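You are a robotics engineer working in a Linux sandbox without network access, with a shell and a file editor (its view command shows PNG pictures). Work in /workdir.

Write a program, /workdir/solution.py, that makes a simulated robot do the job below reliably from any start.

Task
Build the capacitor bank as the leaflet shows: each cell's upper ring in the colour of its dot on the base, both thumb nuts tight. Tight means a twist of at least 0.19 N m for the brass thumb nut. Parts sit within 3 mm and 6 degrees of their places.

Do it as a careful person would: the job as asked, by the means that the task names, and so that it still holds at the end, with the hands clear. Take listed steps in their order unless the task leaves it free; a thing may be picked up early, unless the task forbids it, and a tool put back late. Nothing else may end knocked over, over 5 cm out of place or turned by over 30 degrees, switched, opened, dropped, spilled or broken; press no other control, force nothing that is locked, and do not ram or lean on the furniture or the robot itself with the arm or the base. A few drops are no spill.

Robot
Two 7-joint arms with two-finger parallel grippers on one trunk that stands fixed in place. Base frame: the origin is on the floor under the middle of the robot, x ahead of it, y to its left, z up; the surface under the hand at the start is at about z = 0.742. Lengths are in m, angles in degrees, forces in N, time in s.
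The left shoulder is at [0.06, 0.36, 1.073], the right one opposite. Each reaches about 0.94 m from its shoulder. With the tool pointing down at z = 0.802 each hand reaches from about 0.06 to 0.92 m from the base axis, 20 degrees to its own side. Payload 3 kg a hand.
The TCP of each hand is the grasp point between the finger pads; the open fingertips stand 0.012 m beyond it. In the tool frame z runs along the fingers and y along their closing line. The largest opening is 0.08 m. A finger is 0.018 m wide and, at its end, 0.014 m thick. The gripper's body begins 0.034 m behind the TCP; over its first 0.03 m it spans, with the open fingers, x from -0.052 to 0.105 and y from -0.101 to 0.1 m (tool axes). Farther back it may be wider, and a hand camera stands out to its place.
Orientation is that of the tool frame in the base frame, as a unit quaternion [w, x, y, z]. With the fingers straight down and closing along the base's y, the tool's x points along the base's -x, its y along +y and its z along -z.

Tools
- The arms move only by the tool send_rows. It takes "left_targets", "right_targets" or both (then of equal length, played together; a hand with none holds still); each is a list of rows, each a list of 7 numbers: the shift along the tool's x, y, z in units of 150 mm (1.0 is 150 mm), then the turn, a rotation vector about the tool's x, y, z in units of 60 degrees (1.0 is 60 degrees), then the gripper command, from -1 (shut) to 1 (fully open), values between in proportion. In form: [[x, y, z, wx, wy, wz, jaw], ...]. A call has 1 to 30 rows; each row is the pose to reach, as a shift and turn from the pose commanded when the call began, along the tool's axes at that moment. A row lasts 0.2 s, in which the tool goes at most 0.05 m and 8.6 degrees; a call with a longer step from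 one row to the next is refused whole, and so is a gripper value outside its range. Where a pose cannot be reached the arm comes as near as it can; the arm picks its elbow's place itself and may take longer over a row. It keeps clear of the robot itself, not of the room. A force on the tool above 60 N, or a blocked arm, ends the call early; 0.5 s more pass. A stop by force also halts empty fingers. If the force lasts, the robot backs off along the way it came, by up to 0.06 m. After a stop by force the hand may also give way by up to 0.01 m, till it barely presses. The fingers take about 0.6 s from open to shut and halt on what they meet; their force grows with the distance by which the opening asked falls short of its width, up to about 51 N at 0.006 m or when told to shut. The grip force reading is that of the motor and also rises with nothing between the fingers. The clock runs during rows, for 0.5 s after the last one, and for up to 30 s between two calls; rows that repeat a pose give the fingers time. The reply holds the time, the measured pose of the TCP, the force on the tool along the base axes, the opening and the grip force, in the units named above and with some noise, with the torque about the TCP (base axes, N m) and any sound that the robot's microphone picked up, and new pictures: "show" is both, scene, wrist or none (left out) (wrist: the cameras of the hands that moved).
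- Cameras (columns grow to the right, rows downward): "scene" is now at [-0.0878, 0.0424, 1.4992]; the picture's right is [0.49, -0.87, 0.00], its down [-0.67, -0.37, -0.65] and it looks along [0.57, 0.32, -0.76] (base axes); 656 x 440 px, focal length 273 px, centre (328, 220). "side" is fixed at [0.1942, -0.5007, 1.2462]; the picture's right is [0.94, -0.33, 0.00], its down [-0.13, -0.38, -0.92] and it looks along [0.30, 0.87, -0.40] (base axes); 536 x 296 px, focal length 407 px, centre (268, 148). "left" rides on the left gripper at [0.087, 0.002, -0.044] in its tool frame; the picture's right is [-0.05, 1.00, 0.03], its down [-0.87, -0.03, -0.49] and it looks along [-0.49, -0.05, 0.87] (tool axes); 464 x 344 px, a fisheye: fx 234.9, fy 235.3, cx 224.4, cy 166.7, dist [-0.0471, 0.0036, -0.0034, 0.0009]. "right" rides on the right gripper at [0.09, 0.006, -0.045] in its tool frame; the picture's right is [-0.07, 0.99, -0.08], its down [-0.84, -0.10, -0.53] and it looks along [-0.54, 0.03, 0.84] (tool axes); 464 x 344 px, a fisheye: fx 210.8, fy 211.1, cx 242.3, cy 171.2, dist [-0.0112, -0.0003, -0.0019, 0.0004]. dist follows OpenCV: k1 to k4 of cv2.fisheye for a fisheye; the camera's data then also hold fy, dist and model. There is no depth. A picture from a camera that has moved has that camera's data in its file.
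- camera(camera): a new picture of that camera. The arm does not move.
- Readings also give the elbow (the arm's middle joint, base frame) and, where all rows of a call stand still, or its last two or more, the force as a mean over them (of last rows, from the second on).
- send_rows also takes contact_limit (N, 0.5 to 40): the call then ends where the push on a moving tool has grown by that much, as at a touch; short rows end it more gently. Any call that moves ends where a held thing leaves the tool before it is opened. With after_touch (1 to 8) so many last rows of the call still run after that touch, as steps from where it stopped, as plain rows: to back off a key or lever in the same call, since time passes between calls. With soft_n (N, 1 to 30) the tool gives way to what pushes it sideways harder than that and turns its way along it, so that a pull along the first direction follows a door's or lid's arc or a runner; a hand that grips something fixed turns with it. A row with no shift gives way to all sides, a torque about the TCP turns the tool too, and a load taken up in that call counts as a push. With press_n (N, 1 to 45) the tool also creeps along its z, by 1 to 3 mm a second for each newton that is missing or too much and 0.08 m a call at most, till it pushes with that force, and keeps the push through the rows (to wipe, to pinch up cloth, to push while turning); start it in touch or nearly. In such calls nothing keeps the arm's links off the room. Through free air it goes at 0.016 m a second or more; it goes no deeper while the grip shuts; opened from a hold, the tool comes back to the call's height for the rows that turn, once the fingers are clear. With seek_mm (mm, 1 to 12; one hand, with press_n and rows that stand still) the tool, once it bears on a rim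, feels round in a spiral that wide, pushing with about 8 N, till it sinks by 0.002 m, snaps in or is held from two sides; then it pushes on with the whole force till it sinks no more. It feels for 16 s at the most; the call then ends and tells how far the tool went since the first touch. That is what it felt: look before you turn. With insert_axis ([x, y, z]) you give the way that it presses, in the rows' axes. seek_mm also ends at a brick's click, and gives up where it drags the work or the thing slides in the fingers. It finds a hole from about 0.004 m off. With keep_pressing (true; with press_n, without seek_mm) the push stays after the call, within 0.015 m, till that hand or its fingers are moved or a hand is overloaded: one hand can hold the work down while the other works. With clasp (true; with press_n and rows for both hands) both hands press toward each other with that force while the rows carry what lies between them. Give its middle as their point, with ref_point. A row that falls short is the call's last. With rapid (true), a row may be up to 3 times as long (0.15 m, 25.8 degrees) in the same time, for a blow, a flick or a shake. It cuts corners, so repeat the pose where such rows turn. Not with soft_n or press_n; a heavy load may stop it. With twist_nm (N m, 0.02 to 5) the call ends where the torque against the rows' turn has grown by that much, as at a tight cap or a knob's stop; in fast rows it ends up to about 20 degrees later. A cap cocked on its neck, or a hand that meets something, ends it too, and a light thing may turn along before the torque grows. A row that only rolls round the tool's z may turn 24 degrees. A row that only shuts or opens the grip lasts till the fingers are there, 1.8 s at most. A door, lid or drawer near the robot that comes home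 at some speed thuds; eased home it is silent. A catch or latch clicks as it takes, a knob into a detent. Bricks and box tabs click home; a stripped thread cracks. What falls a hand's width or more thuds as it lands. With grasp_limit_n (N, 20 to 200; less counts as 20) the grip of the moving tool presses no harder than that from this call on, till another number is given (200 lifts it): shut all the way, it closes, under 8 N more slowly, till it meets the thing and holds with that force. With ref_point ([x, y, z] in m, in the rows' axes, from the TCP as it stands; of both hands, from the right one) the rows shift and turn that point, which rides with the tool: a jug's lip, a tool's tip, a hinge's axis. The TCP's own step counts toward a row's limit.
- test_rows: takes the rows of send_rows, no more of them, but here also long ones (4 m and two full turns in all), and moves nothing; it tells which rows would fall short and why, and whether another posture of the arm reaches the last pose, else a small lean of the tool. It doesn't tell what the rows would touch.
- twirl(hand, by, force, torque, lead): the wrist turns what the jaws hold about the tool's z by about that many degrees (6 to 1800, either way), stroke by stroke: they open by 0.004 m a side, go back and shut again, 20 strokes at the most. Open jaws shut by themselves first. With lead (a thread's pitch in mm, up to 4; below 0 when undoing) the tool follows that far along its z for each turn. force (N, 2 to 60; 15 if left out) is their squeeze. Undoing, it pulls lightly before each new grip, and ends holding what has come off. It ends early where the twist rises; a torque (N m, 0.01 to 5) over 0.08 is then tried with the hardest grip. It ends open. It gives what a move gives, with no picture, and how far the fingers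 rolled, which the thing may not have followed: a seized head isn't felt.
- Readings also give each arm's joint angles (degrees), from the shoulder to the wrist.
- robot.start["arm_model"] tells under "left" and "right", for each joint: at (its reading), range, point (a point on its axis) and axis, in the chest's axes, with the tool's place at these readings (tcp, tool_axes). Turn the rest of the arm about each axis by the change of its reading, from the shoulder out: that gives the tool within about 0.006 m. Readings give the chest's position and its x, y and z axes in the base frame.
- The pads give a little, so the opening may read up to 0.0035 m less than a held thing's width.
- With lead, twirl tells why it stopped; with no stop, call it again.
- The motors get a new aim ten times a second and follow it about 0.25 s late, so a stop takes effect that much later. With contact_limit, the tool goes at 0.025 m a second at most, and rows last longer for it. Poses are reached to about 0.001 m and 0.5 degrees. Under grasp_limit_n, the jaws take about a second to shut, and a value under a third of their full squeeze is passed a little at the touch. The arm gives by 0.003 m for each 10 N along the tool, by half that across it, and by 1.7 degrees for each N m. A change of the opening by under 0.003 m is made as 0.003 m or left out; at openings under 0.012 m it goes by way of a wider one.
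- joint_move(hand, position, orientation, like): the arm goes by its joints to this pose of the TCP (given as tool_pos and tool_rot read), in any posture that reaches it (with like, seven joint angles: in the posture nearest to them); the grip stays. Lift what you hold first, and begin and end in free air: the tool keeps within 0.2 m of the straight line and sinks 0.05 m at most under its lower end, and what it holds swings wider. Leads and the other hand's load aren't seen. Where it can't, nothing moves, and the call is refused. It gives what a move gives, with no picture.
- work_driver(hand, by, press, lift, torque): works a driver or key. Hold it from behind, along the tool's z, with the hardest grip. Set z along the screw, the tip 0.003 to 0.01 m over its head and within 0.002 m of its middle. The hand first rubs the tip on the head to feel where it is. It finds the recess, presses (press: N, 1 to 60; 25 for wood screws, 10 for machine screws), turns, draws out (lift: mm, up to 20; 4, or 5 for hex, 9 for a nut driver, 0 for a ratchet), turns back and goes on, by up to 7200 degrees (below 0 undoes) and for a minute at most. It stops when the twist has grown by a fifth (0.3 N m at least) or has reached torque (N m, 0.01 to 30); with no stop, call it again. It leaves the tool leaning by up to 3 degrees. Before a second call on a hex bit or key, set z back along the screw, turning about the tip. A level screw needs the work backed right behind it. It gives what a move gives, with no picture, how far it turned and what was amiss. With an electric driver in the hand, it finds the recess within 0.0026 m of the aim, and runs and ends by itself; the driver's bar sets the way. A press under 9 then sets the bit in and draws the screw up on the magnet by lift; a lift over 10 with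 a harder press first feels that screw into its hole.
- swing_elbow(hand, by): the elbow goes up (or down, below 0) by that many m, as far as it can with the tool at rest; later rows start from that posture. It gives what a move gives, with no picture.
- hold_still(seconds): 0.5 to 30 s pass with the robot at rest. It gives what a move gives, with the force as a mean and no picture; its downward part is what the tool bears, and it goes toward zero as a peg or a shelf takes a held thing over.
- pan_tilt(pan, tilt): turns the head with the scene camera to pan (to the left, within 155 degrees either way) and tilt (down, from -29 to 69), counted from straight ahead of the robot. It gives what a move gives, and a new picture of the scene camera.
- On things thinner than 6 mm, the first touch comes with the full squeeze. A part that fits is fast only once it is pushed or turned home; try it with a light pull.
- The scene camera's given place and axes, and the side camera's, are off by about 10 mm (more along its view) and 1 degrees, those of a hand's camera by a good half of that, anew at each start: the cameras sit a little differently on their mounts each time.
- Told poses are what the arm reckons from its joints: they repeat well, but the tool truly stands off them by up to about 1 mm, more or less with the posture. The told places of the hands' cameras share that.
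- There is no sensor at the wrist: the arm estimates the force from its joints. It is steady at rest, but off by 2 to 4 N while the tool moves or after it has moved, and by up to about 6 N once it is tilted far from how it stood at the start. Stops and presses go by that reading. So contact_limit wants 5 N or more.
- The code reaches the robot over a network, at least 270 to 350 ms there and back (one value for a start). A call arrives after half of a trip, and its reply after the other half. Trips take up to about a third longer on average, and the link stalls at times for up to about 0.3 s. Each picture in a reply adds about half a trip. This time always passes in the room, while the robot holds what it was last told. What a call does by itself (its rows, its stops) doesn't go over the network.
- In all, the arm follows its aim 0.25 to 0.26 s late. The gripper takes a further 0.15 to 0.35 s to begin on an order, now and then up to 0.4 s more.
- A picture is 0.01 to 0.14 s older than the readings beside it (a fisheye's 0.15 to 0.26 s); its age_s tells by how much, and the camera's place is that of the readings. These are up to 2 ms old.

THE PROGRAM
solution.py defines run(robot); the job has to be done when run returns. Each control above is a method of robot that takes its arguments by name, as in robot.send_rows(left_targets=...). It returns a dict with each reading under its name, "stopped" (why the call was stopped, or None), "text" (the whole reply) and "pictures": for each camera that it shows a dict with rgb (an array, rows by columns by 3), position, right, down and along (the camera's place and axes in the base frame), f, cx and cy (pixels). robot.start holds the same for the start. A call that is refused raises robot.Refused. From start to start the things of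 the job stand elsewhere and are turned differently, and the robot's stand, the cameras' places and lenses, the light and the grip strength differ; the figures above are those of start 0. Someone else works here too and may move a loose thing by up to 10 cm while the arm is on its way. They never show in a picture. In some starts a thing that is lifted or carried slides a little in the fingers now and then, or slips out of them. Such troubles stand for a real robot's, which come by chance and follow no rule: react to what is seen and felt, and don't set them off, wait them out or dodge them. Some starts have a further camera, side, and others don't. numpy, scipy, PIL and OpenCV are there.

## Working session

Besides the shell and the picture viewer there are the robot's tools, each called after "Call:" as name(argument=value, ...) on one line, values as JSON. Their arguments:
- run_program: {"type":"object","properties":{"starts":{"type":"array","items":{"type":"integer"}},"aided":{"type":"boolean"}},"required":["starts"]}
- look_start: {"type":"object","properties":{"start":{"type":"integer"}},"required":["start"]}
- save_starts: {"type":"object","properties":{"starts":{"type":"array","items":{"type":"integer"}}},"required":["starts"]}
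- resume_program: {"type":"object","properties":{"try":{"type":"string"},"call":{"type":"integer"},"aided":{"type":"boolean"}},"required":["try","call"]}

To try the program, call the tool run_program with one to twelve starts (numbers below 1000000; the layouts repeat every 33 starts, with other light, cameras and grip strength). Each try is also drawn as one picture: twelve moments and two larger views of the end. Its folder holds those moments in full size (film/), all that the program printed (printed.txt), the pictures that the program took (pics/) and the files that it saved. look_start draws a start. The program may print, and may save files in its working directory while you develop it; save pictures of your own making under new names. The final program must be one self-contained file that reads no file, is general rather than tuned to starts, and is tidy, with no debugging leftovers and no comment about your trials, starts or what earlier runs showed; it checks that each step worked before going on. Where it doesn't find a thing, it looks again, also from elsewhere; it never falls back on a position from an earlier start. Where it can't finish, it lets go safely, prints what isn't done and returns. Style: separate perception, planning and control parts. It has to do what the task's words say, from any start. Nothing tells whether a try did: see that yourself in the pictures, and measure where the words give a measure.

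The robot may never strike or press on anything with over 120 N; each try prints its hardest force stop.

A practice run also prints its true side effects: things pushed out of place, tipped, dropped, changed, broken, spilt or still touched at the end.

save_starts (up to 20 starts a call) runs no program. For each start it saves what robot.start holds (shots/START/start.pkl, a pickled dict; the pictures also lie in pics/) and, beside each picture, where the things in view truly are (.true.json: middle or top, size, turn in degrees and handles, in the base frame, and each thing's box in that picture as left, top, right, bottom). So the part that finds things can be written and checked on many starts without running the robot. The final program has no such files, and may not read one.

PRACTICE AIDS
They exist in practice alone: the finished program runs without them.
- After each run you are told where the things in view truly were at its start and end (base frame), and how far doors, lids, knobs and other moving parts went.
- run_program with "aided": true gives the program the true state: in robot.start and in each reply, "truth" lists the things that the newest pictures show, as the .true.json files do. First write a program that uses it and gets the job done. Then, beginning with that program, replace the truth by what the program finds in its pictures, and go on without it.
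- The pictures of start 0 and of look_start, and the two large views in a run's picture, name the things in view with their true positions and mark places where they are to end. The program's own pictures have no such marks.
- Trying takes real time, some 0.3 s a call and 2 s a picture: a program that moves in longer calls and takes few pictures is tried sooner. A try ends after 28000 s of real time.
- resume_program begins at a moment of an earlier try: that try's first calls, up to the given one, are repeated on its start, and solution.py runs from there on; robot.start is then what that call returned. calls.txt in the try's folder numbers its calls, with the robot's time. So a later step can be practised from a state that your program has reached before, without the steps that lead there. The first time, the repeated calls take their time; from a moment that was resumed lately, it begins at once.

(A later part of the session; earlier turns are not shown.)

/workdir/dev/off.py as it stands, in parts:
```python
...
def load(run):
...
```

```bash
cd /workdir && cat src/c_view.py src/f_kin.py; cat dev/rec.py dev/job.py dev/firm.py dev/resume.py dev/why.py dev/tplan2.py; tail -5 /tmp/p1.txt | cut -c1-400
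```

```text
# ======================================================================================
# Perception: cameras
# ======================================================================================

GAMMA = 2.2


def ramp(values, start, end):
    return np.clip((values - start) / (end - start), 0, 1)


def sample(image, pixels, method=cv2.INTER_LINEAR):
    flat = np.asarray(pixels, np.float32).reshape(-1, pixels.shape[-2], 2)
    return cv2.remap(image, flat, None, method).reshape(pixels.shape[:-1] + image.shape[2:])


class View:
    """A picture of a hand's fisheye camera, with the place from which it was taken."""

    def __init__(self, picture, eye, opening):
        axes = np.array([picture[k] for k in ("right", "down", "along")], float).T
        self.told = pose(picture["position"], Rotation.from_matrix(axes).as_matrix())
        self.eye, self.opening = eye, opening
        self.drift = np.eye(4)  # by how much the arm misjudges its pose, where the picture tells that
        self.rgb = self.balanced(picture["rgb"].astype(np.float32))
        self.light = cv2.GaussianBlur(self.rgb ** GAMMA, (0, 0), 0.6)

    @staticmethod
    def balanced(rgb):
        """Takes the colour cast out: most of what lies under the camera is grey or white."""
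        pixels = rgb[:230:3, 70:-70:3].reshape(-1, 3)
        pixels = pixels[(pixels.min(1) > 25) & (pixels.max(1) < 245)]
        if len(pixels) < 100:
            return rgb
        tint = np.log(pixels) - np.log(pixels).mean(1, keepdims=True)
        cast = np.median(tint, axis=0)
        for width in (0.2, 0.1):
            cast = np.average(tint, 0, np.exp(-((tint - cast) ** 2).sum(1) / width ** 2) + 1e-9)
        return rgb * np.exp(-cast).astype(np.float32)

    @cached_property
    def paints(self):
        """For each pixel, how much it looks like each of the PAINTS (0 to 255)."""
        hue, depth, value = cv2.split(cv2.cvtColor(self.light ** (1 / GAMMA), cv2.COLOR_RGB2HSV))
        hue, depth = (hue + 60) % 360 - 60, depth * ramp(value, 0, 25)
        value = value / np.median(value[:230, 70:-70])
        glare = 0.35 * ramp(value, 1.3, 1.8) * ramp(hue, 5, 15) * ramp(hue, 80, 65) * ramp(depth, 0.05, 0.12)
        sheen = 0.2 * ramp(value, 2.2, 1.5) * ramp(depth, 0.2, 0.1)
        maps = [ramp(hue, 203, 215) * ramp(hue, 255, 240) * ramp(depth, 0.25, 0.5),
                ramp(hue, -30, -15) * ramp(hue, 20, 12) * ramp(depth, 0.15, 0.45),
                np.maximum(ramp(hue, 10, 17) * ramp(hue, 38, 28) * ramp(depth, 0.4, 0.7), glare),
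                np.maximum(ramp(hue, 26, 35) * ramp(hue, 64, 50) * ramp(depth, 0.15, 0.6), glare),
                np.maximum(ramp(value, 0.95, 0.45) * ramp(depth, 0.75, 0.45), sheen),
                ramp(value, 1.2, 0.4) * ramp(depth, 0.4, 0.2),
                ramp(value, 0.8, 1.5) * ramp(depth, 0.3, 0.15)]
        return (255 * np.dstack(maps)).astype(np.uint8)

    def paint_at(self, points, paint):
        """How much the points look like a paint (an index, or one for each point), and which are in sight."""
        column, row = np.moveaxis(np.clip(np.rint(self.project(points)), 0, self.eye.size - 1).astype(int), -1, 0)
        return self.paints[row, column, paint] / 255, self.eye.free_sight(round(self.opening, 2))[row, column]

    @property
    def frame(self):
        return self.drift @ self.told @ self.eye.correction

    @property
    def place(self):
        return self.frame[:3, 3]

    @property
    def tool(self):
        return self.drift @ self.told @ inverse(self.eye.told_mount)

    def project(self, points):
        return self.eye.project(carry(inverse(self.frame), points))

    def colours(self, points):
        return sample(self.rgb, self.project(points))

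    def shows(self, points, solids=()):
        """Which points lie in the picture and are hidden neither by the hand nor by the solids."""
        seen = self.eye.shows(carry(inverse(self.tool), points), self.opening)
        for solid in solids:
            seen &= ~solid.hides(self.place, points)
        return seen


class Eye:
    """A hand camera's lens and its mount on the tool, which calibrate() corrects."""

    def __init__(self, picture, tool):
        self.focal = np.array([picture["f"], picture["fy"]])
        self.centre = np.array([picture["cx"], picture["cy"]])
        self.bend = np.r_[np.asarray(picture["dist"])[::-1], 1.0]
        self.size = np.array(picture["rgb"].shape[1::-1])
        self.correction = np.eye(4)
        self.told_mount = inverse(tool) @ View(picture, self, MAX_OPENING).told

    @property
    def mount(self):
        return self.told_mount @ self.correction

    def project(self, points):
        radius = np.sqrt(points[..., :1] ** 2 + points[..., 1:2] ** 2) + 1e-12
        angle = np.minimum(np.arctan2(radius, points[..., 2:]), 1.5)
        return points[..., :2] * (angle * np.polyval(self.bend, angle ** 2) / radius) * self.focal + self.centre

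    def rays(self, pixels):
        flat = (np.asarray(pixels, float) - self.centre) / self.focal
        angle = radius = length(flat, axis=-1, keepdims=True) + 1e-12
        for _ in range(8):
            angle = radius / np.polyval(self.bend, angle ** 2)
        return np.concatenate([flat / radius * np.sin(angle), np.cos(angle)], axis=-1)

    def shows(self, points, opening):
        """Which points, given in the tool's frame, can be seen past the palm and the fingers."""
        local = carry(inverse(self.mount), points)
        pixels = self.project(local)
        seen = ((pixels > 4) & (pixels < self.size - 5)).all(-1) & (angle_between(local, Z) < 59)
        for solid in sight_blockers(opening):
            seen &= ~solid.hides(self.mount[:3, 3], points)
        return seen

    @lru_cache(maxsize=None)
    def free_sight(self, opening):
        """Which pixels look past the hand."""
        pixels = lattice(np.arange(0.5, self.size[1], 2), np.arange(0.5, self.size[0], 2))[..., ::-1]
        return np.kron(self.shows(carry(self.mount, self.rays(pixels)), opening), np.ones((2, 2), bool))


def level_map(view, frame, x_range, y_range, step):
    """The picture redrawn on the x-y plane of a frame: the grid's points and their colours."""
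    points = carry(frame, lattice(np.arange(*x_range, step), np.arange(*y_range, step), [0.0])[:, :, 0])
    return points, view.colours(points)


def peaks(score, size, least, count):
    """Indices of the highest local maxima, best first."""
    found = np.argwhere((score == ndimage.maximum_filter(score, size)) & (score > least))
    return found[np.argsort(-score[tuple(found.T)])][:count]


# ======================================================================================
# Planning: reach and clearance
# ======================================================================================

# Nearer than this to the ends of its joints' ranges, the arm would swing its elbow out.
JOINT_MARGINS = np.array([(2, -2), (2, -2), (2, -2), (22, -6), (2, -2), (2, -2), (6, -6)])


class Kinematics:
    """One arm's joints. All methods take stacks of joint vectors or poses."""

    def __init__(self, model, chest):
        self.rest = np.radians(model["at"])
        self.low, self.high = np.radians(np.array(model["range"]) + JOINT_MARGINS).T
        self.points, self.axes = np.array(model["point"]) + chest, unit(np.array(model["axis"]))
        self.tool = pose(np.array(model["tcp"]) + chest, Rotation.from_matrix(np.array(model["tool_axes"]).T).as_matrix())
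        self.shoulder, self.sense = self.points[0], np.sign(self.axes[0, 2])
        self.wrist = carry(inverse(self.tool), self.points[5])
        self.span = length(self.forward(self.low[None])[1][0, 5] - self.shoulder)

    def forward(self, joints):
        """The tool's poses, and a point and the direction of each joint's axis."""
        frames, points, axes = np.tile(np.eye(4), (len(joints), 1, 1)), [], []
        for point, axis, change in zip(self.points, self.axes, (joints - self.rest).T[:, :, None, None]):
            points.append(frames[:, :3, :3] @ point + frames[:, :3, 3])
            axes.append(frames[:, :3, :3] @ axis)
            cross = np.cross(np.eye(3), axis)
            frames[:, :3, :3] = frames[:, :3, :3] @ (np.eye(3) + np.sin(change) * cross + (1 - np.cos(change)) * (cross @ cross))
            frames[:, :3, 3] = points[-1] - frames[:, :3, :3] @ point
        return frames @ self.tool, np.stack(points, 1), np.stack(axes, 1)

    def plain_posture(self, tools):
        """Elbow up, the arm pointing at the tool and the wrist turned to suit it."""
        bearing = np.arctan2(*(tools[:, :2, 3] - self.shoulder[:2]).T[::-1])
        upright = tools[:, :3, :3] @ TOOL_DOWN
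        yaw = np.arctan2(upright[:, 1, 0] - upright[:, 0, 1], upright[:, 0, 0] + upright[:, 1, 1])
        middle = (self.low[6] + self.high[6]) / 2
        joints = np.tile(np.radians([0, 30, 0, 110, 0, 40, 0]), (len(tools), 1))
        joints[:, 0] = self.sense * bearing
        joints[:, 6] = (self.sense * (bearing - yaw) - middle + np.pi) % (2 * np.pi) - np.pi + middle
        return joints

    def shortfall(self, tools):
        """By how much the stretched arm is too short for each tool pose, however the wrist is turned."""
        shoulder = carry(inverse(tools), [self.shoulder])[:, 0]
        return np.hypot(length(shoulder[:, :2], axis=1) - length(self.wrist[:2]), shoulder[:, 2] - self.wrist[2]) - self.span

    def solve(self, tools, seed=None, rounds=60):
        """Joint vectors for the tool poses, and which of them reach their pose."""
        joints = self.plain_posture(tools) if seed is None else np.broadcast_to(seed, (len(tools), 7))
        joints, within = np.clip(joints, self.low, self.high), self.shortfall(tools) < 0
        busy = np.flatnonzero(within)
        for _ in range(rounds):
            if not len(busy):
                break
            now, points, axes = self.forward(joints[busy])
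            swing = Rotation.from_matrix(tools[busy, :3, :3] @ now[:, :3, :3].transpose(0, 2, 1)).as_rotvec()
            error = np.c_[tools[busy, :3, 3] - now[:, :3, 3], 0.3 * swing]
            slopes = np.concatenate([np.cross(axes, now[:, None, :3, 3] - points), 0.3 * axes], axis=2)
            room = np.minimum(joints[busy] - self.low, self.high - joints[busy])
            eased = slopes * np.clip(room / 0.35, 0.05, 1)[..., None]
            step = (eased @ np.linalg.solve(slopes.transpose(0, 2, 1) @ eased + 1e-5 * np.eye(6), error[..., None]))[..., 0]
            step /= np.maximum(1, np.abs(step).max(1, keepdims=True) / 0.25)
            joints[busy] = np.clip(joints[busy] + step, self.low, self.high)
            busy = busy[length(error, axis=1) > 0.2 * MM]
        return joints, within & ~np.isin(np.arange(len(tools)), busy)

    def spare(self, joints):
        """Degrees left to the nearest joint limit."""
        return np.degrees(np.minimum(joints - self.low, self.high - joints).min(-1))

    def link_balls(self, joints):
        """The arm from elbow to wrist as balls: their centres for each joint vector, and radii."""
        tools, points, axes = self.forward(joints)
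        elbow, wrist, head, along = points[:, 3], points[:, 5], points[:, 6], tools[:, :3, 2]
        head = head + along * np.sum((wrist - head) * along, axis=1, keepdims=True)
        forearm = wrist + axes[:, 4] * np.sum((elbow - wrist) * axes[:, 4], axis=1, keepdims=True)
        bulge = 0.075 * self.sense * axes[:, 5]
        balls = [(head - 0.035 * along, 0.05), (head, 0.05), (wrist, 0.058), (wrist + bulge / 2, 0.058),
                 (elbow + 0.05 * axes[:, 3], 0.07), (elbow - 0.05 * axes[:, 3], 0.07), (points[:, 2], 0.07)]
        balls += [(wrist + share * (forearm - wrist), 0.062) for share in (0.55, 0.7, 0.85)]
        balls += [(wrist + share * (forearm - wrist) + (1 - share) * bulge, 0.055) for share in (0, 0.14, 0.28, 0.42)]
        return np.stack([centre for centre, _ in balls], 1), np.array([radius for _, radius in balls])


AMPLE = 0.04


def ball_clearance(solids, centres, radii):
    """For each set of balls, its least distance to the solids, capped at AMPLE."""
    least = np.full(len(centres), AMPLE)
    for solid in solids:
        least = np.minimum(least, (solid.distance(centres) - radii).min(1))
    return least


def clearance(solids, frames, balls):
    """The least distance to the solids of a body made of balls, at each of a stack of poses."""
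    least = np.full(len(frames), AMPLE)
    _, groups = np.unique(np.floor(balls[:, :3] / 0.04), axis=0, return_inverse=True)
    clusters = [balls[groups.ravel() == k] for k in range(groups.max() + 1)]
    middles = np.array([cluster[:, :3].mean(0) for cluster in clusters])
    radii = np.array([(length(c[:, :3] - m, axis=1) + c[:, 3]).max() for c, m in zip(clusters, middles)])
    middles = carry(frames, middles)
    for solid in solids:
        bounds = solid.distance(middles) - radii
        for k in np.flatnonzero((bounds < least[:, None]).any(0)):
            near = np.flatnonzero((bounds[:, k] < least) & (least > -5 * MM))
            if len(near):
                exact = solid.distance(carry(frames[near], clusters[k][:, :3])) - clusters[k][:, 3]
                least[near] = np.minimum(least[near], exact.min(1))
    return least




# ---- dev recorder ----
import pickle as _pk, contextlib as _cl, time as _time, sys as _sys, traceback as _tb
np.set_printoptions(suppress=True, precision=2, linewidth=200)
LOG = []; TRACE = []; _NOW = [0]; _LAST = [0]; LIMIT = 2800; CALLS = 1300; _SEEN = set()
def trace(tag, *a):
    if tag == 'note': print(f'   [{len(LOG)-1}]', *[round(x, 1) if isinstance(x, float) else x.round(1) if isinstance(x, np.ndarray) else x for x in a]); return
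    if tag == 'state':
        J = a[0]; S = J.scene; p = J.plan; slots = sum(J.steps, [])
        TRACE.append((len(LOG)-1, tag, dict(base=S.base, scale=S.scale, mat=S.mat, bench=S.bench, area=(S.area.x, S.area.y),
            fixtures={k: (s.frame, s.half, s.round, s.holes) for k, s in S.fixtures.items()}, parts=[(q.kind, q.frame, q.built_in) for q in S.parts],
            slots=[s.part and S.parts.index(s.part) for s in slots], arms=[(r.eye.correction, r.parked, r.asked, r.asked_opening, r.load and S.parts.index(r.load), r.held, r.slack) for r in J.arms],
            plan=p and p.arm.load and (J.arms.index(p.arm), p.grip.tool, p.grip.width, p.grip.final, p.take, p.leave, p.slot and slots.index(p.slot), p.tries))))
        if _NOW[0] > LIMIT or len(LOG) > CALLS: raise Trouble('dev limit')
        return
    if tag == 'plan':
        if a[0] is _LAST[0]: return
        _LAST[0] = a[0]
        p = a[0]; print(f'   [{len(LOG)-1}] t={_NOW[0]:.0f} cost {p.cost:.1f} at {p.part.frame[:3,3]*1e3} tilt {angle_between(p.take[:3,2],-Z):.0f}/{angle_between(p.leave[:3,2],-Z):.0f} grip {p.grip.tool[:3,3]*1e3}')
        TRACE.append((len(LOG)-1, tag, p.part.kind, p.take, p.leave, p.grip.tool, p.slot and p.slot.name)); return
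    kind, shape, guess, frame, views, screens, support, sure = a
    v = views[0]; R = v.tool[:3, :3].T if tag == 'held' else np.eye(3)
    print(f'      [{len(LOG)-1}] ~{tag} {kind} d {(R@(frame-guess)[:3,3]*1e3).round(1)} r {(R@rotation_vector(frame[:3,:3]@guess[:3,:3].T)).round(1)} sup {support:.2f} {sure:.2f}')
    TRACE.append((len(LOG)-1, tag, kind, guess, frame, [(s.frame, s.half, s.round, s.holes) for s in screens], support, shape.unit / MM, v.eye.correction))
class _Rec:
    def __init__(s, robot): s._r = robot; s.start = robot.start; s.Refused = robot.Refused; LOG.append(('start', {}, robot.start))
    def __getattr__(s, name):
        f = getattr(s._r, name)
        def call(**kw):
            try: r = f(**kw)
            except s.Refused as e:
                LOG.append((name, kw, {'refused': str(e)})); print(f'   [{len(LOG)-1}] {name} REFUSED {e}'); raise
            LOG.append((name, kw, r)); _NOW[0] = r.get('clock', _NOW[0])
            if r.get('stopped') and 'as was asked' not in r['stopped']: print(f'   [{len(LOG)-1}] {name} STOP {r["stopped"].split("; the commanded")[0]}')
            for k in r:
                if not k.startswith(('left_', 'right_', 'chest', 'head', 'left joints', 'right joints', 'taken', 'stopped')) and k not in ('text', 'clock', 'truth', 'pictures') and (k, str(r[k])) not in _SEEN: _SEEN.add((k, str(r[k]))); print(f'   [{len(LOG)-1}] KEY {k}: {r[k]}')
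            return r
        return call
_run = run
def run(robot):
    try:
        with open('out.txt', 'w', buffering=1) as f, _cl.redirect_stdout(f):
            try: _run(_Rec(robot))
            except Exception: _tb.print_exc(file=f)
            print('cpu', round(_time.process_time(), 1))
    finally: _pk.dump(LOG, open('log.pkl', 'wb')); _pk.dump(TRACE, open('trace.pkl', 'wb'))
    print(''.join(open('out.txt').readlines()[-2:])[-250:])
"""job_at(run, idx): a Job with the state last saved at or before that call, and the arms as they stood at idx"""
from show import *
import types
exec(open('/workdir/dev/restore.py').read())
_C={}
def job_at(run,idx):
    if run not in _C: _C.clear(); _C[run]=load_t(run)
    L,E,V,T=_C[run]; J=Job(types.SimpleNamespace(start=L[0][2])); restore(J,[t[2] for t in T if t[1]=='state' and t[0]<=idx][-1])
    for a in J.arms: a.note([r for n,k,r in L[:idx+1] if 'left_tool_pos' in r][-1]); a.asked=a.tool
    return J,L,V,T
"""firm.py run [from]: per firm stroke, twist readings, nut yaw relative to the frame, bank yaw"""
import sys,pickle,numpy as np
for run in sys.argv[1].split(','):
  L=pickle.load(open(f'/workdir/runs/{run}/log.pkl','rb')); a=int(sys.argv[2]) if len(sys.argv)>2 else 500; cur=[]; print(run)
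  def tr(r,side):
    T=r.get('truth') or []; p=np.array(r[side+'_tool_pos']); n=[t for t in T if 'nut' in t['name'] and np.linalg.norm(np.array(t['centre'])-p)<.03]; b=[t for t in T if t['name'] in('clamp bar',)]
    return (n[0]['yaw'] if n else np.nan),(b[0]['yaw'] if b else np.nan)
  for i,(n,k,r) in enumerate(L):
    if i<a or n!='send_rows' or 'refused' in r: continue
    side='left' if 'left_targets' in k else 'right'; rows=np.array(k[side+'_targets']); pure=abs(rows[:,:5]).max()<1e-6
    if pure and rows[-1,6]==-1 and abs(rows[:,5]).max()>1e-3 or cur:
        cur.append((i,r[side+'_moment'][2],*tr(r,side),np.hypot(*r[side+'_force'][:2]),r[side+'_grip_force']))
        if rows[-1,6]>-1:
            c=np.array(cur); w=lambda x:(x+180)%360-180
            print(' ',int(c[0,0]),side[0],' '.join('%.2f'%x for x in c[:,1]),'| nut %.0f bank %.0f'%(-w(c[-1,2]-c[0,2]-c[-1,3]+c[0,3]),-w(c[-1,3]-c[0,3])),'F%.0f g%.0f'%(c[:,4].max(),c[0,5])); cur=[]
"""resume.py run idx [calls] [extra..] : builds solution.py that goes on from the state saved at call idx of that run"""
import sys,pickle,base64,zlib,subprocess,numpy as np,copy,os
run,idx=sys.argv[1],int(sys.argv[2]); calls=int(sys.argv[3]) if len(sys.argv)>3 else 1100
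L=pickle.load(open(f'/workdir/runs/{run}/log.pkl','rb')); T=pickle.load(open(f'/workdir/runs/{run}/trace.pkl','rb'))
D=[t[2] for t in T if t[1]=='state' and t[0]==idx][-1]
st=copy.deepcopy(L[0][2]); st.pop('truth',0)
for p in st['pictures'].values(): p['rgb']=p['rgb']*0
last=[r for n,k,r in L[:idx+1] if 'left_tool_pos' in r][-1]; last={k:v for k,v in last.items() if k.startswith(('left_','right_'))}
blob=base64.b64encode(zlib.compress(pickle.dumps((st,last,D))))
open('/workdir/dev/_resume.py','w').write(open('/workdir/dev/restore.py').read()+f'''
import pickle as _p, base64 as _b, zlib as _z
_ST, _READ, _D = _p.loads(_z.decompress(_b.b64decode({blob!r})))
_init = Job.__init__
def _resumed(self, robot):
    robot.start = _ST; LOG[0] = ('start', {{}}, _ST); _init(self, robot)
    for r in self.arms: r.note(_READ)
    restore(self, _D); globals()['CALLS'] = {calls}; globals()['LIMIT'] = 1e9
Job.__init__ = _resumed
Lookout.survey = lambda self: None
''')
subprocess.run(['python3','/workdir/dev/build.py','_resume']+sys.argv[4:]+['rec'])
import sys; sys.path.insert(0,'/workdir/dev')
from tplan2 import *
np.set_printoptions(suppress=True,precision=1,linewidth=200)
def fill(J,n):
    for step in J.steps[:n]:
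        for s in step:
            if s.part is None: p=J.scene.loose(s.kind)[0]; p.frame=s.pose(J.scene); p.built_in=True; s.part=p
def why(J,part,frame=None):
    P=J.planner; frame=part.frame if frame is None else frame
    for arm in J.arms:
      for w in sorted({g.width for g in P.grips(arm,part.kind)}):
        gs=[g for g in P.grips(arm,part.kind) if g.width==w]; spins=pose(rotation=turn(Z,np.arange(0,360,180 if part.kind in PLATES else 10)))
        t=(frame@spins@np.array([g.tool for g in gs])[:,None]).reshape(-1,4,4); so=P.obstacles(part)
        t=t[angle_between(t[:,:3,2],-Z)<66]; print(arm.side,len(t),end=' ')
        for name,f in (('reach',lambda t:-arm.kinematics.shortfall(t)),('fing',lambda t:clearance(so,shifted(t,1.5*MM*Z),finger_balls(w+GAPS[-1]))-.2*MM),('palm',lambda t:clearance(so,t,PALM)-1.5*MM),('gap',lambda t:finger_gaps(so,t,w)),('ik',lambda t:arm.kinematics.solve(t)[1]*MM),('links',lambda t:ball_clearance(so,*arm.kinematics.link_balls(arm.kinematics.solve(t)[0]))-3*MM),('up',lambda t:np.isfinite(P.posture_costs(arm,shifted(t,.1*Z),so,3*MM)[0])*MM)):
            if len(t): c=f(t); t=t[c>0]; print(name,len(t),'(%.1f)'%(c.max()*1e3),end=' ')
        print()
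def where(J):
    S=J.scene; print('base',S.base[:3,3]*1e3,round(heading(S.base[:3,0])),round(S.scale,3),'on mat',carry(inverse(S.mat),S.base[:3,3])*1e3)
    for p in S.parts:
        if not p.built_in: print(' ',p.kind,carry(inverse(S.base),p.frame[:3,3])*1e3,'tilt %.0f'%angle_between(p.frame[:3,2],Z))
"""tplan2.py layouts.. : plans the whole job on saved scenes"""
import sys; sys.path.insert(0,'/workdir/dev')
from job import *
import time
def job_for(n,rb=None):
    st,D=pickle.load(open(f'/workdir/dev/scenes/{n}.pkl','rb')); rb=rb or types.SimpleNamespace(); rb.start=st; J=Job(rb); restore(J,D); return J
def play(J,until=None):
    out=[]
    try:
      for step in J.steps[:until]:
        for _ in range(16):
            slots=[s for s in step if s.part is None]
            if not slots: break
            p=J.next_transfer(slots)
            if p.cost>3 or not p.slot: out.append('%s%s:%.0f(%.0f/%.0f)'%(p.arm.side[0].upper(),(p.slot.name[:2]+p.slot.name[-1]) if p.slot else '>'+p.part.kind[:2]+('E' if not p.grip.final else '')+('!' if p.part.kind!=slots[0].kind and slots[0].kind=='cell' else ''),p.cost,angle_between(p.take[:3,2],-Z),angle_between(p.leave[:3,2],-Z)))
            p.part.frame=p.leave@inverse(p.grip.tool)
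            if p.slot: p.slot.part=p.part; p.part.built_in=True
            for a in J.arms: a.parked=a is not p.arm
        else: raise Trouble('LOOP')
      if until is None: out+=['%s%d'%((k:=J.planner.stroke(s)).arm.side[0],k.sweep) for s in J.steps[-1]]
    except Trouble as e: out.append('**'+str(e))
    return ' '.join(out)
if __name__=='__main__':
    for n in sys.argv[1:]: t=time.time(); o=play(job_for(n)); print(n,'%ds'%(time.time()-t),o,flush=True)
4 127s L>ce:6(11/5) Lce5:4(36/55) L>ce:9(18/18) Lce3:4(46/45) Lce1:19(45/45) Rblt:3(32/32) l120 l120
5 142s Lce1:4(27/65) L>ce:8(18/18) Lce5:4(27/65) L>ce:11(15/15) Lce3:4(46/45) l120 l120
6 150s Llo1:3(0/0) Lce5:6(55/35) L>ceE:8(10/0) L>ceE:20(20/0) Lce1:5(45/45) L>liE:4(9/0) Lret:4(48/48) L>nuE:2(10/10) l120 l120
7 168s Rlo3:4(10/10) R>ce:6(5/5) Lce5:4(46/45) L>ce:7(11/5) Lce3:4(46/45) L>ceE:23(40/0) Lce1:5(46/45) r120 r120
8 138s Llo1:3(10/10) Lce5:5(36/55) L>ce:6(5/5) Lce1:3(25/65) L>ceE:20(0/0) Rce3:4(35/55) Rclr:5(10/10) l120 l120
```

```bash
cd /workdir && export OMP_NUM_THREADS=1 OPENBLAS_NUM_THREADS=1 && ls runs | tail -14 && python3 dev/firm.py 020_start67,020_start44,020_start56,020_start43 | cut -c1-150
```

```text
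019_start35
019_start37
020_start33
020_start38
020_start39
020_start40
020_start41
020_start42
020_start43
020_start44
020_start45
020_start46
020_start56
020_start67
020_start67
  665 r -0.06 -0.16 -0.02 -0.11 -0.16 -0.06 0.10 -0.28 -0.26 | nut nan bank -0 F2 g38
  674 r -0.12 -0.18 0.08 -0.01 -0.15 -0.01 0.04 -0.13 0.08 | nut nan bank -0 F3 g40
  683 r 0.02 -0.14 -0.08 -0.08 -0.09 -0.12 -0.12 0.04 -0.26 | nut nan bank -1 F5 g40
  692 r 0.17 0.00 0.03 -0.11 0.05 -0.02 -0.07 -0.04 0.03 | nut nan bank -0 F6 g39
  701 r 0.03 0.06 0.17 0.06 0.25 0.22 0.12 0.37 -0.15 | nut nan bank -0 F3 g39
  710 r -0.03 0.18 0.47 0.01 | nut nan bank -0 F5 g38
  714 r 0.06 0.44 0.07 -0.14 -0.14 -0.17 -0.15 -0.36 -0.25 | nut nan bank 87 F5 g40
  723 r -0.02 0.04 -0.29 -0.19 0.09 -0.09 -0.10 | nut nan bank 44 F4 g39
  730 r -0.02 0.06 | nut nan bank 3 F4 g30
  769 l 0.01 0.29 0.99 -0.09 | nut nan bank 3 F3 g38
  773 l 0.15 0.68 -0.01 | nut nan bank 1 F4 g38
  776 l 0.03 0.48 -0.09 | nut nan bank -0 F2 g39
  788 r -0.03 -0.08 -0.01 0.12 0.18 0.13 -0.03 0.17 0.08 | nut 120 bank -0 F4 g39
  797 r -0.10 0.09 0.04 0.14 -0.06 0.17 0.26 0.21 0.05 | nut 119 bank -0 F3 g39
  806 r 0.03 0.22 0.25 -0.01 0.05 0.32 0.33 0.15 0.03 | nut 108 bank 7 F5 g39
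  815 r 0.03 0.33 0.53 0.02 | nut -1 bank 5 F7 g39
  819 r -0.21 0.66 -0.01 | nut -0 bank 3 F8 g39
  822 r -0.29 0.60 -0.06 | nut -0 bank -0 F10 g39
  851 l 0.00 0.54 0.04 | nut nan bank 1 F2 g39
  854 l -0.25 0.32 -0.03 | nut nan bank -0 F2 g39
  857 l 0.16 0.30 0.74 -0.11 | nut nan bank 1 F2 g39
020_start44
  635 l 0.01 -0.05 -0.06 0.01 -0.08 -0.09 -0.04 -0.05 -0.09 | nut 120 bank -0 F7 g35
  644 l -0.02 -0.02 0.00 0.07 -0.08 0.10 0.06 0.03 0.04 | nut 120 bank -0 F6 g34
  653 l 0.01 0.19 -0.10 0.23 0.27 0.28 0.06 0.24 0.08 | nut 35 bank -0 F5 g35
  662 l -0.05 0.09 0.35 0.05 | nut -0 bank -0 F4 g34
  666 l 0.23 0.08 0.28 0.04 0.23 0.17 0.21 0.03 -0.11 | nut 1 bank -0 F6 g35
  675 l 0.08 0.04 0.38 0.15 0.34 0.20 0.18 0.26 -0.02 | nut -0 bank -0 F6 g35
  684 l 0.06 0.18 0.07 0.20 0.29 0.12 0.11 0.25 -0.13 | nut 1 bank -0 F5 g35
  693 l 0.07 0.20 0.21 0.06 0.31 0.15 0.16 0.41 0.05 | nut -0 bank -0 F5 g34
  702 l -0.08 0.16 0.23 0.19 0.11 0.11 0.07 0.31 -0.05 | nut 1 bank -0 F6 g36
  719 l 0.10 0.11 -0.02 -0.02 -0.10 0.07 0.05 0.08 -0.05 | nut nan bank -0 F7 g35
  728 l 0.03 0.12 0.08 0.13 0.31 0.25 0.15 0.26 -0.04 | nut nan bank -0 F5 g35
  737 l 0.05 0.11 -0.13 -0.13 0.22 0.13 0.19 0.32 -0.09 | nut nan bank -0 F7 g35
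  746 l 0.10 0.40 0.18 0.12 0.29 0.04 0.24 0.35 -0.03 | nut nan bank -0 F7 g35
  755 l 0.02 0.05 0.13 0.05 0.32 0.02 0.14 0.22 0.09 | nut nan bank -0 F5 g35
  764 l -0.09 0.17 0.21 0.06 0.31 -0.04 | nut nan bank -0 F3 g35
  778 l 0.08 0.18 0.06 0.20 0.36 0.00 0.21 0.24 -0.09 | nut -0 bank -0 F5 g35
  787 l 0.19 0.07 0.08 0.27 0.14 -0.23 0.17 0.30 -0.05 | nut -0 bank -0 F4 g35
  796 l 0.17 0.15 0.08 0.08 0.34 0.15 0.28 0.39 -0.05 | nut -0 bank -0 F5 g35
  805 l -0.12 0.04 0.06 0.21 0.15 0.04 0.23 0.48 0.05 | nut -1 bank 1 F5 g35
  814 l 0.04 0.10 0.22 -0.03 0.21 0.02 0.31 0.18 -0.15 | nut -0 bank -0 F5 g35
  823 l -0.04 0.19 0.01 0.23 0.44 0.07 | nut -0 bank -0 F4 g35
020_start56
  672 l 0.25 0.15 0.29 0.25 0.17 0.23 0.27 0.10 0.16 | nut 121 bank -0 F3 g59
  681 l 0.19 0.35 0.27 0.16 0.34 0.22 0.25 0.24 0.26 | nut 120 bank -0 F3 g59
  690 l 0.23 0.14 0.19 0.17 0.14 0.23 0.31 0.09 0.09 | nut 121 bank -1 F3 g59
  699 l 0.28 0.12 0.32 0.28 0.38 0.42 0.19 0.58 0.33 | nut 119 bank -0 F3 g58
  708 l 0.23 0.57 0.47 0.52 0.68 0.21 | nut 59 bank -0 F4 g59
  714 l 0.27 0.68 0.17 | nut 9 bank -0 F2 g60
  717 l 0.13 0.82 0.21 | nut 9 bank -0 F3 g59
  728 l 0.26 0.22 0.35 0.12 0.24 0.39 0.22 0.39 0.18 | nut nan bank 1 F3 g59
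  737 l 0.37 0.42 0.22 0.24 0.42 0.38 0.52 0.50 0.15 | nut nan bank -0 F3 g59
  746 l 0.24 0.20 0.28 0.44 0.51 0.69 0.15 | nut nan bank -0 F4 g59
  753 l 0.49 1.66 0.27 | nut nan bank -0 F3 g59
  756 l 0.23 1.53 0.12 | nut nan bank -0 F5 g59
  767 l 0.50 1.64 0.15 | nut 4 bank -0 F3 g59
  770 l 0.44 1.60 0.15 | nut -0 bank -0 F4 g59
  773 l 0.10 1.67 0.11 | nut -0 bank -0 F2 g59
020_start43
  690 l -0.06 -0.25 -0.22 -0.01 -0.13 -0.19 -0.02 0.03 0.09 | nut nan bank -0 F2 g49
  699 l 0.05 -0.02 -0.02 -0.11 0.00 0.08 0.05 0.00 -0.14 | nut nan bank -0 F2 g49
  708 l 0.05 -0.21 -0.16 -0.19 -0.05 -0.07 0.08 0.01 0.01 | nut nan bank -0 F2 g49
  717 l -0.22 -0.17 -0.17 0.09 0.05 0.10 0.25 -0.07 | nut nan bank -0 F3 g49
  725 l 0.08 0.21 0.38 0.15 0.11 0.37 0.30 0.47 0.00 | nut nan bank -0 F2 g49
  734 l 0.20 0.70 0.03 | nut nan bank -0 F2 g49
  745 l -0.19 0.06 -0.01 0.01 0.01 0.08 0.15 0.16 -0.11 | nut 120 bank -0 F4 g49
  754 l -0.05 0.16 0.07 0.06 0.12 0.13 0.28 0.17 -0.06 | nut 119 bank -0 F2 g49
  763 l 0.06 0.20 0.37 0.30 0.64 0.26 | nut 59 bank -0 F2 g48
  769 l 0.01 0.27 0.61 -0.01 | nut 13 bank -0 F2 g48
  773 l -0.08 0.32 0.09 | nut -0 bank -0 F3 g48
  784 l 0.19 0.08 0.43 0.57 0.29 0.59 0.05 | nut nan bank 3 F4 g49
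  791 l 0.19 0.55 0.44 0.61 0.15 | nut nan bank 1 F4 g49
  796 l -0.20 0.66 0.16 | nut nan bank -0 F2 g49
```

```bash
cd /workdir; grep -l twirl runs/*/calls.txt 2>/dev/null | head; ls; ls runs/020_start44
```

```text
runs/016_start14/calls.txt
runs/016_start15/calls.txt
runs/016_start18/calls.txt
dev
pics
runs
shots
solution.py
src
start0
v
calls.txt
film
film.png
log.pkl
out.txt
pics
printed.txt
solution.py
trace.pkl
```

```bash
cd /workdir && export OMP_NUM_THREADS=1 OPENBLAS_NUM_THREADS=1 && python3 - <<'E'
import pickle
L=pickle.load(open('runs/020_start44/log.pkl','rb'))
for i in (653,654,661):
    print(L[i][0], len(L[i][1]['left_targets']), L[i][2]['text'][:900]); print()
E
```

```text
send_rows 9 clock: 1529.8
left_tool_pos: [0.5169, 0.3873, 0.8663]
left_tool_rot: [-0.002, 0.149, 0.989, -0.001]
left_force: [-3.6, 0.7, 0.7]
left_mean force: [-3.43, 0.46, 0.52]
left_moment: [-0.2, -0.34, 0.01]
left_grip_width: 0.0273
left_grip_force: 35.3
left_joint angles: [-3.2, 7.0, -0.3, 145.5, 0.1, 27.7, -20.6]
left_elbow: [0.1799, 0.3671, 1.377]
right_tool_pos: [0.3508, -0.4951, 1.3724]
right_tool_rot: [-0.001, 0.217, 0.976, 0.001]
right_force: [0.2, 0.5, 1.7]
right_mean force: [0.16, 0.5, 1.76]
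right_moment: [-0.28, -0.15, -0.14]
right_grip_width: 0.0378
right_grip_force: 0.0
right_joint angles: [-25.3, -33.6, 0.2, 105.5, 0.2, 108.2, 0.0]
right_elbow: [-0.036, -0.3141, 1.3818]
left joints allow a turn about the tool's z of: [190.0, -140.0]
chest position: [-0.0, 0.0, 1.0729]
chest axes: [[1.0, 0.0, 0.0], [0.0, 1.0, 0.0], [0.0, 0.0, 1.0]]
head pan, tilt: [21.3, 50.2]

send_rows 1 clock: 1530.8
left_tool_pos: [0.5168, 0.3872, 0.8663]
left_tool_rot: [0.002, 0.233, 0.973, -0.001]
left_force: [-2.0, -1.7, 0.3]
left_moment: [-0.04, -0.08, 0.19]
left_grip_width: 0.0273
left_grip_force: 34.9
left_joint angles: [-4.1, 6.9, 0.6, 145.8, 0.1, 27.2, -30.5]
left_elbow: [0.1801, 0.368, 1.377]
right_tool_pos: [0.3508, -0.4951, 1.3724]
right_tool_rot: [-0.001, 0.217, 0.976, 0.001]
right_force: [0.2, 0.6, 1.7]
right_moment: [-0.29, -0.16, -0.15]
right_grip_width: 0.0378
right_grip_force: 0.0
right_joint angles: [-25.3, -33.6, 0.2, 105.5, 0.2, 108.2, 0.0]
right_elbow: [-0.036, -0.3141, 1.3818]
left joints allow a turn about the tool's z of: [180.0, -150.0]
chest position: [-0.0, 0.0, 1.0729]
chest axes: [[1.0, 0.0, 0.0], [0.0, 1.0, 0.0], [0.0, 0.0, 1.0]]
head pan, tilt: [21.3, 50.2]

send_rows 3 clock: 1538.7
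left_tool_pos: [0.5162, 0.3873, 0.8664]
left_tool_rot: [0.001, 0.932, 0.363, 0.0]
left_force: [-1.5, 1.2, 0.9]
left_mean force: [-1.45, 1.18, 1.04]
left_moment: [-0.29, -0.22, 0.08]
left_grip_width: 0.0353
left_grip_force: 0.2
left_joint angles: [-14.1, 7.0, 10.3, 145.8, -2.4, 27.3, -139.2]
left_elbow: [0.1789, 0.375, 1.3769]
right_tool_pos: [0.3508, -0.4951, 1.3724]
right_tool_rot: [-0.001, 0.217, 0.976, 0.001]
right_force: [0.2, 0.5, 1.7]
right_mean force: [0.16, 0.55, 1.74]
right_moment: [-0.28, -0.15, -0.15]
right_grip_width: 0.0378
right_grip_force: 0.0
right_joint angles: [-25.3, -33.6, 0.2, 105.5, 0.2, 108.2, 0.0]
right_elbow: [-0.036, -0.3141, 1.3818]
left joints allow a turn about the tool's z of: [70.0, -260.0]
chest position: [-0.0, 0.0, 1.0729]
chest axes: [[1.0, 0.0, 0.0], [0.0, 1.0, 0.0], [0.0, 0.0, 1.0]]
head pan, tilt: [21.3, 50.2]
```

```bash
cd /workdir && export OMP_NUM_THREADS=1 OPENBLAS_NUM_THREADS=1 && cat dev/show.py | head -30; for r in 020_start33 020_start38 020_start39; do echo == $r; awk '/link to lower/{p=1} /frame to/{p=0} p' runs/$r/out.txt | grep -v -E '~(see|kept)' | grep -B7 -A9 -m1 'it sank' | cut -c1-170; done
```

```text
"""show.py run [raw] [crop=l,t,r,b] [k=scale] [c=cols] idx... : pictures of a run with the fits drawn in"""
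import sys; sys.path.insert(0,'/workdir/dev')
from dims import *
def load_t(run):
    L,E,V=load(run); T=pickle.load(open(f'/workdir/runs/{run}/trace.pkl','rb'))
    sc=[t[7] for t in T if t[1] in('see','held')][0]
    T=[t[:7]+(sc,)+t[8:] if t[1]=='base' else t for t in T]
    for t in T:
        if t[1] in('see','base','held') and t[0] in V: V[t[0]].eye.correction=t[8]
    return L,E,V,T
def shape_of(kind,s): return base_shape(s) if kind=='base' else kit_shapes(s)[kind]
if __name__=='__main__':
    run=sys.argv[1]; a=sys.argv[2:]; o=dict(x.split('=') for x in a if '=' in x); L,E,V,T=load_t(run); k=float(o.get('k',1.4)); ims=[]
    l,t_,r,b=map(int,o.get('crop','0,0,464,344').split(','))
    for i in [int(x) for x in a if x.isdigit()]:
        i=min(j for j in V if j>=i); v=V[i]; im=(255*(v.rgb.clip(0,255)/255)**.75).astype(np.uint8)[t_:b,l:r,::-1]; im=cv2.resize(im,None,fx=k,fy=k,interpolation=cv2.INTER_CUBIC)
        for t in T:
            if t[0]==i and t[1] in('see','base','held') and 'raw' not in a:
                sh=shape_of(t[2],t[7]); e,_=sh.facing(carry(inverse(t[4]),v.place)); P=carry(t[4],e[:,0]); P=P[v.shows(P,[Solid(*s) for s in t[5]])]
                for p in (v.project(P)-[l,t_]+.5)*k-.5: cv2.circle(im,tuple(np.rint(p*8).astype(int)),6,{'see':(255,0,255),'base':(0,255,255),'held':(0,255,0)}[t[1]],-1,cv2.LINE_AA,3)
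        cv2.putText(im,str(i),(4,16),0,.55,(0,255,255),2); ims.append(im)
    sheet(ims,min(len(ims),int(o.get('c',2))))
== 020_start33
== 020_start38
== 020_start39
      [95] ~held link d [0. 0. 0.] r [ 0.  -0.2  0. ] sup 0.90 0.00
      [95] ~base base d [ 0.2 -0.8  0.6] r [ 0.   0.  -0.1] sup 0.72 0.00
      [97] ~held link d [0. 0. 0.] r [-0. -0. -0.] sup 0.87 0.00
      [97] ~base base d [-0.3  0.4 -0. ] r [-0.  0. -0.] sup 0.76 0.00
      [100] ~held link d [-0.   0.1  0. ] r [-0.  -0.1 -0. ] sup 0.83 0.00
      [100] ~base base d [-0.   0.1  0.1] r [-0.   0.   0.1] sup 0.79 0.00
   [100] sink [ 0.6 -0.4  4. ] True miss [0.9 4.1 0.5]
   [101] send_rows STOP stopped in row 3 (left hand): it sank and bears again, or is held from two sides
   [101] KEY the left tool went since the first touch: [-0.0018, -0.0009, -0.0002]
      [103] ~held link d [-0.   0.  -0.1] r [-0. -0. -0.] sup 0.88 0.00
      [103] ~base base d [-1.6 -1.2 -0. ] r [-0.   0.  -0.1] sup 0.77 0.00
   [103] sink [-1.  -1.3 -0.1] False miss [ 0.8 -0.   0.4]
      [111] ~base base d [-0.6  0.1  0.1] r [0.  0.  0.1] sup 0.65 0.00
      [111] ~base base d [-0.4  0.1 -0.1] r [-0.   0.   0.2] sup 0.77 0.00
   [111] lower link 2 [ 0.8 -0.   0. ] [ 0.1  0.8 -0. ]
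left hand: link to lower link 3
   [111] t=192 cost 1.1 at [652.5  108.8  766.82] tilt 10/10 grip [ 0.   0.  10.7]
```

```bash
cd /workdir && export OMP_NUM_THREADS=1 OPENBLAS_NUM_THREADS=1 && for r in runs/019_start* runs/020_start*; do echo -n "${r#runs/} "; awk '/link to lower/{p=1} /frame to/{p=0} p' $r/out.txt | grep -E ' sink |went since|trouble' | sed -E 's/ +/ /g; s/\[ /[/g; s/ \]/]/g; s/KEY the (left|right) tool went since the first touch:/went/; s/sink //; s/False/F/; s/True/T/; s/miss//' | tr -d '\n' | cut -c1-520; echo; done
```

```text
019_start22  [107] [0.1 -0.6 -0.] F  [0.7 0. 0.2] [131] [0.6 0.1 -0.] F  [0.5 0.2 0.3] [156] [-0.2 -0.2 -0.1] F  [0.8 0.3 0.3]

019_start23  [117] [0.1 0. -0.2] F  [0.4 0.3 0.4] [141] [0.6 -0.5 0.2] F  [0.7 0.4 0.3] [165] [0.8 0. 0.3] F  [0.5 0.5 0.3]

019_start25  [101] [0.5 0.5 0.6] F  [0.6 0.7 0.1] [125] [-0. 0.5 0.2] F  [0.5 0.4 0.3] [149] [0.2 -0.3 -0.] F  [0.7 0.1 0.1]

019_start27  [100] [0.4 -0.3 0.] F  [0.4 0. 0.1] [124] [0.2 0.5 3.4] T  [0.6 3.8 0.5] [125] went [-0.0032, -0.0014, 0.0] [127] [-2.7 -0.9 -0.3] F  [0.7 0.3 0.8] [152] [-0.3 0.1 -0.] F  [0.1 0. 0.2]

019_start29  [107] [0.1 -0.3 0.4] F  [0.2 0.4 0.3] [131] [0.9 0.2 3.4] T  [1. 3.6 0.2] [132] went [-0.0016, 0.0018, -0.0039] [134] [-0. 1.6 -0.4] F  [0.6 -0.3 0.2] [159] [0.2 -0.5 0.3] F  [0.7 0.2 0.1]

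019_start31  [91] [0.7 0.4 0.2] F  [0.4 0.2 0.2] [115] [0.6 0.6 3.9] T  [1. 3.9 0.3] [116] went [0.0017, -0.0089, -0.0037] [118] [2.7 -7.5 0.3] F  [0.9 0.2 0.2] [143] [-0.1 -0.2 -0.4] F  [0.4 0.2 0.3]

019_start32  [107] [0. -0.3 0.4] F  [0.7 0.3 0.1]trouble: the link is not where it was [148] [0.1 -0. 0.1] F  [0.2 0.5 0.3] [172] [0. -0.3 -0.2] F  [0.4 -0.1 0.2]

019_start34  [100] [0.3 0. 3.7] T  [0.4 3.8 0.4] [101] went [-0.005, -0.0001, -0.005] [103] [-3.7 0.3 -1.4] F  [3. -1.2 1.] [127] [0.7 0.2 3.1] T  [0.6 3.1 0.2] [128] went [-0.0007, -0.0019, -0.0002] [130] [-0.2 -1.7 0.] F  [0.2 0.1 0.5] [155] [1.2 -0.3 3.6] T  [1.1 3.8 0.4] [156] went [0.0007, 0.005, -0.004] [158] [2.9 4.1 -0.6] F  [4.5 -0.1 1.3]

019_start35  [100] [0.1 -0.5 3.1] T  [0.7 3.3 0.3] [101] went [-0.0014, 0.0022, -0.0033] [103] [-1.3 2.1 -0.4] F  [5.2 0.3 1.2] [127] [-0.3 -0.3 0.4] F  [0.5 0.1 0.2] [152] [0.3 -0. 0.] F  [0.5 0.3 0.4]

019_start37  [107] [0.5 -0. 4.4] T  [0.6 4.6 0.6] [108] went [0.0041, 0.0019, -0.0049] [110] [4.5 0.8 -0.6] T  [2.2 0.3 0.8] [134] [0. 0.5 -0.2] F  [0.5 0.1 0.1] [159] [0.2 0.1 1.1] T  [0.3 1.3 0.2]

020_start33  [100] [0.5 -0.5 0.] F  [0.4 -0. 0.1] [124] [0.1 -0. -0.1] F  [0.4 -0.1 0.4] [148] [1. 0. 3.6] T  [1. 3.8 0.4] [149] went [-0.0037, 0.006, -0.0037]trouble: the bank is not where it was [173] [0.1 0.4 -0.] F  [0.3 0. 0.2]

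020_start38  [108] [0.5 -0.7 3.4] T  [1. 3.9 0.7] [109] went [-0.0044, 0.0038, -0.0035]trouble: the bank is not where it was [133] [0.3 -0.1 0.5] T  [0.4 0.5 0.1] [158] [0.3 0.7 0.3] F  [0.6 0.2 0.2] [182] [0.6 0.2 -0.1] F  [0.7 -0.3 0.3]

020_start39  [100] [0.6 -0.4 4.] T  [0.9 4.1 0.5] [101] went [-0.0018, -0.0009, -0.0002] [103] [-1. -1.3 -0.1] F  [0.8 -0. 0.4]trouble: the fingers did not get round the link [160] [0.5 0. 3.7] T  [0.7 3.9 0.1] [161] went [-0.0034, -0.0001, -0.004]trouble: the bank is not where it wastrouble: the left arm stopped on its way: stopped (left hand): the held thing left the tool; the commanded pose is now the measured onetrouble: the link has slipped [210] [0.8 -0.6 4.] T  [0.9 4.1 0.4] [211] went [-0.0035, 0.0016, -0.0036] [213] [

020_start40  [100] [0.1 -0.2 0.2] F  [0.4 0.1 0.2] [124] [0.3 -0.2 0.4] F  [0.2 0.2 0.3] [148] [0.1 0.1 0.3] F  [0.2 0.4 0.5]

020_start41  [103] [-0. -0.2 -0.2] F  [0.4 -0.2 0.1] [127] [0.5 -0.3 0.8] F  [0.4 0.7 0.2] [151] [-0.1 -0.1 3.3] T  [0.6 3.3 0.3] [152] went [0.0001, -0.0004, 0.0] [154] [0.2 -0.5 -0.3] F  [0.4 -0.4 0.2]

020_start42  [100] [0.4 0.3 0.3] F  [0.5 0.4 0.1] [124] [0.1 0.3 -0.2] T  [0.5 0.1 0.2] [148] [0.4 -0.3 0.4] F  [0.4 0.5 0.3]

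020_start43  [100] [0.6 -0.7 4.3] T  [0.8 4.3 0.5] [101] went [-0.0007, -0.0002, 0.0] [103] [-0.1 -0.1 0.8] F  [0.5 0.9 0.7] [127] [0.7 0.3 3.5] T  [0.8 3.7 0.5] [128] went [-0.0023, 0.0027, -0.0031] [130] [-1.8 2.8 0.2] F  [0.3 0.8 1.4] [154] [0.1 0.3 0.1] T  [0.2 0.4 0.3]

020_start44  [107] [0.7 0.1 0.1] T  [0.6 0. 0.3] [131] [0.5 1.2 4.4] T  [1.3 4.7 0.3] [132] went [-0.0028, 0.001, -0.0003] [134] [-2.2 2. -0.2] F  [0.1 0.2 0.8] [158] [-0.1 -0. 0.4] T  [0.4 0.6 0.2]

020_start45  [97] [-0.2 0.1 0.2] F  [0.3 0.1 0.1] [121] [0.4 -0.3 -0.1] F  [0.6 0.1 0.1] [146] [-0.5 0.1 0.6] F  [0.3 0.5 0.5]

020_start46  [100] [0.1 -0.6 0.3] F  [0.8 0.4 0.4] [124] [0.2 -0.4 3.7] T  [0.7 3.8 0.2] [125] went [-0.0041, -0.0088, -0.0041] [127] [-4.2 -9.2 -0.4] T  [0.7 -0.2 0.4] [152] [-0.6 -0.1 -0.1] F  [0.5 0. 0.1]

020_start56  [100] [-0.3 -0. 0.2] F  [0.1 0.2 0.1] [124] [0.2 0.4 4.5] T  [0.7 4.4 0.4] [125] went [-0.0016, -0.007, -0.0042] [127] [-0.4 -5.7 0.1] F  [0.3 0.2 0.2] [152] [0.5 0.1 0.3] F  [0.5 0.5 0.2]

020_start67  [100] [-0.2 -0.2 0.4] F  [0.4 0.7 0.5] [124] [-0.3 -0.2 0.] F  [0.5 0.4 0.2] [149] [0.1 -0. 0.3] F  [0.1 0.2 0.2]
```

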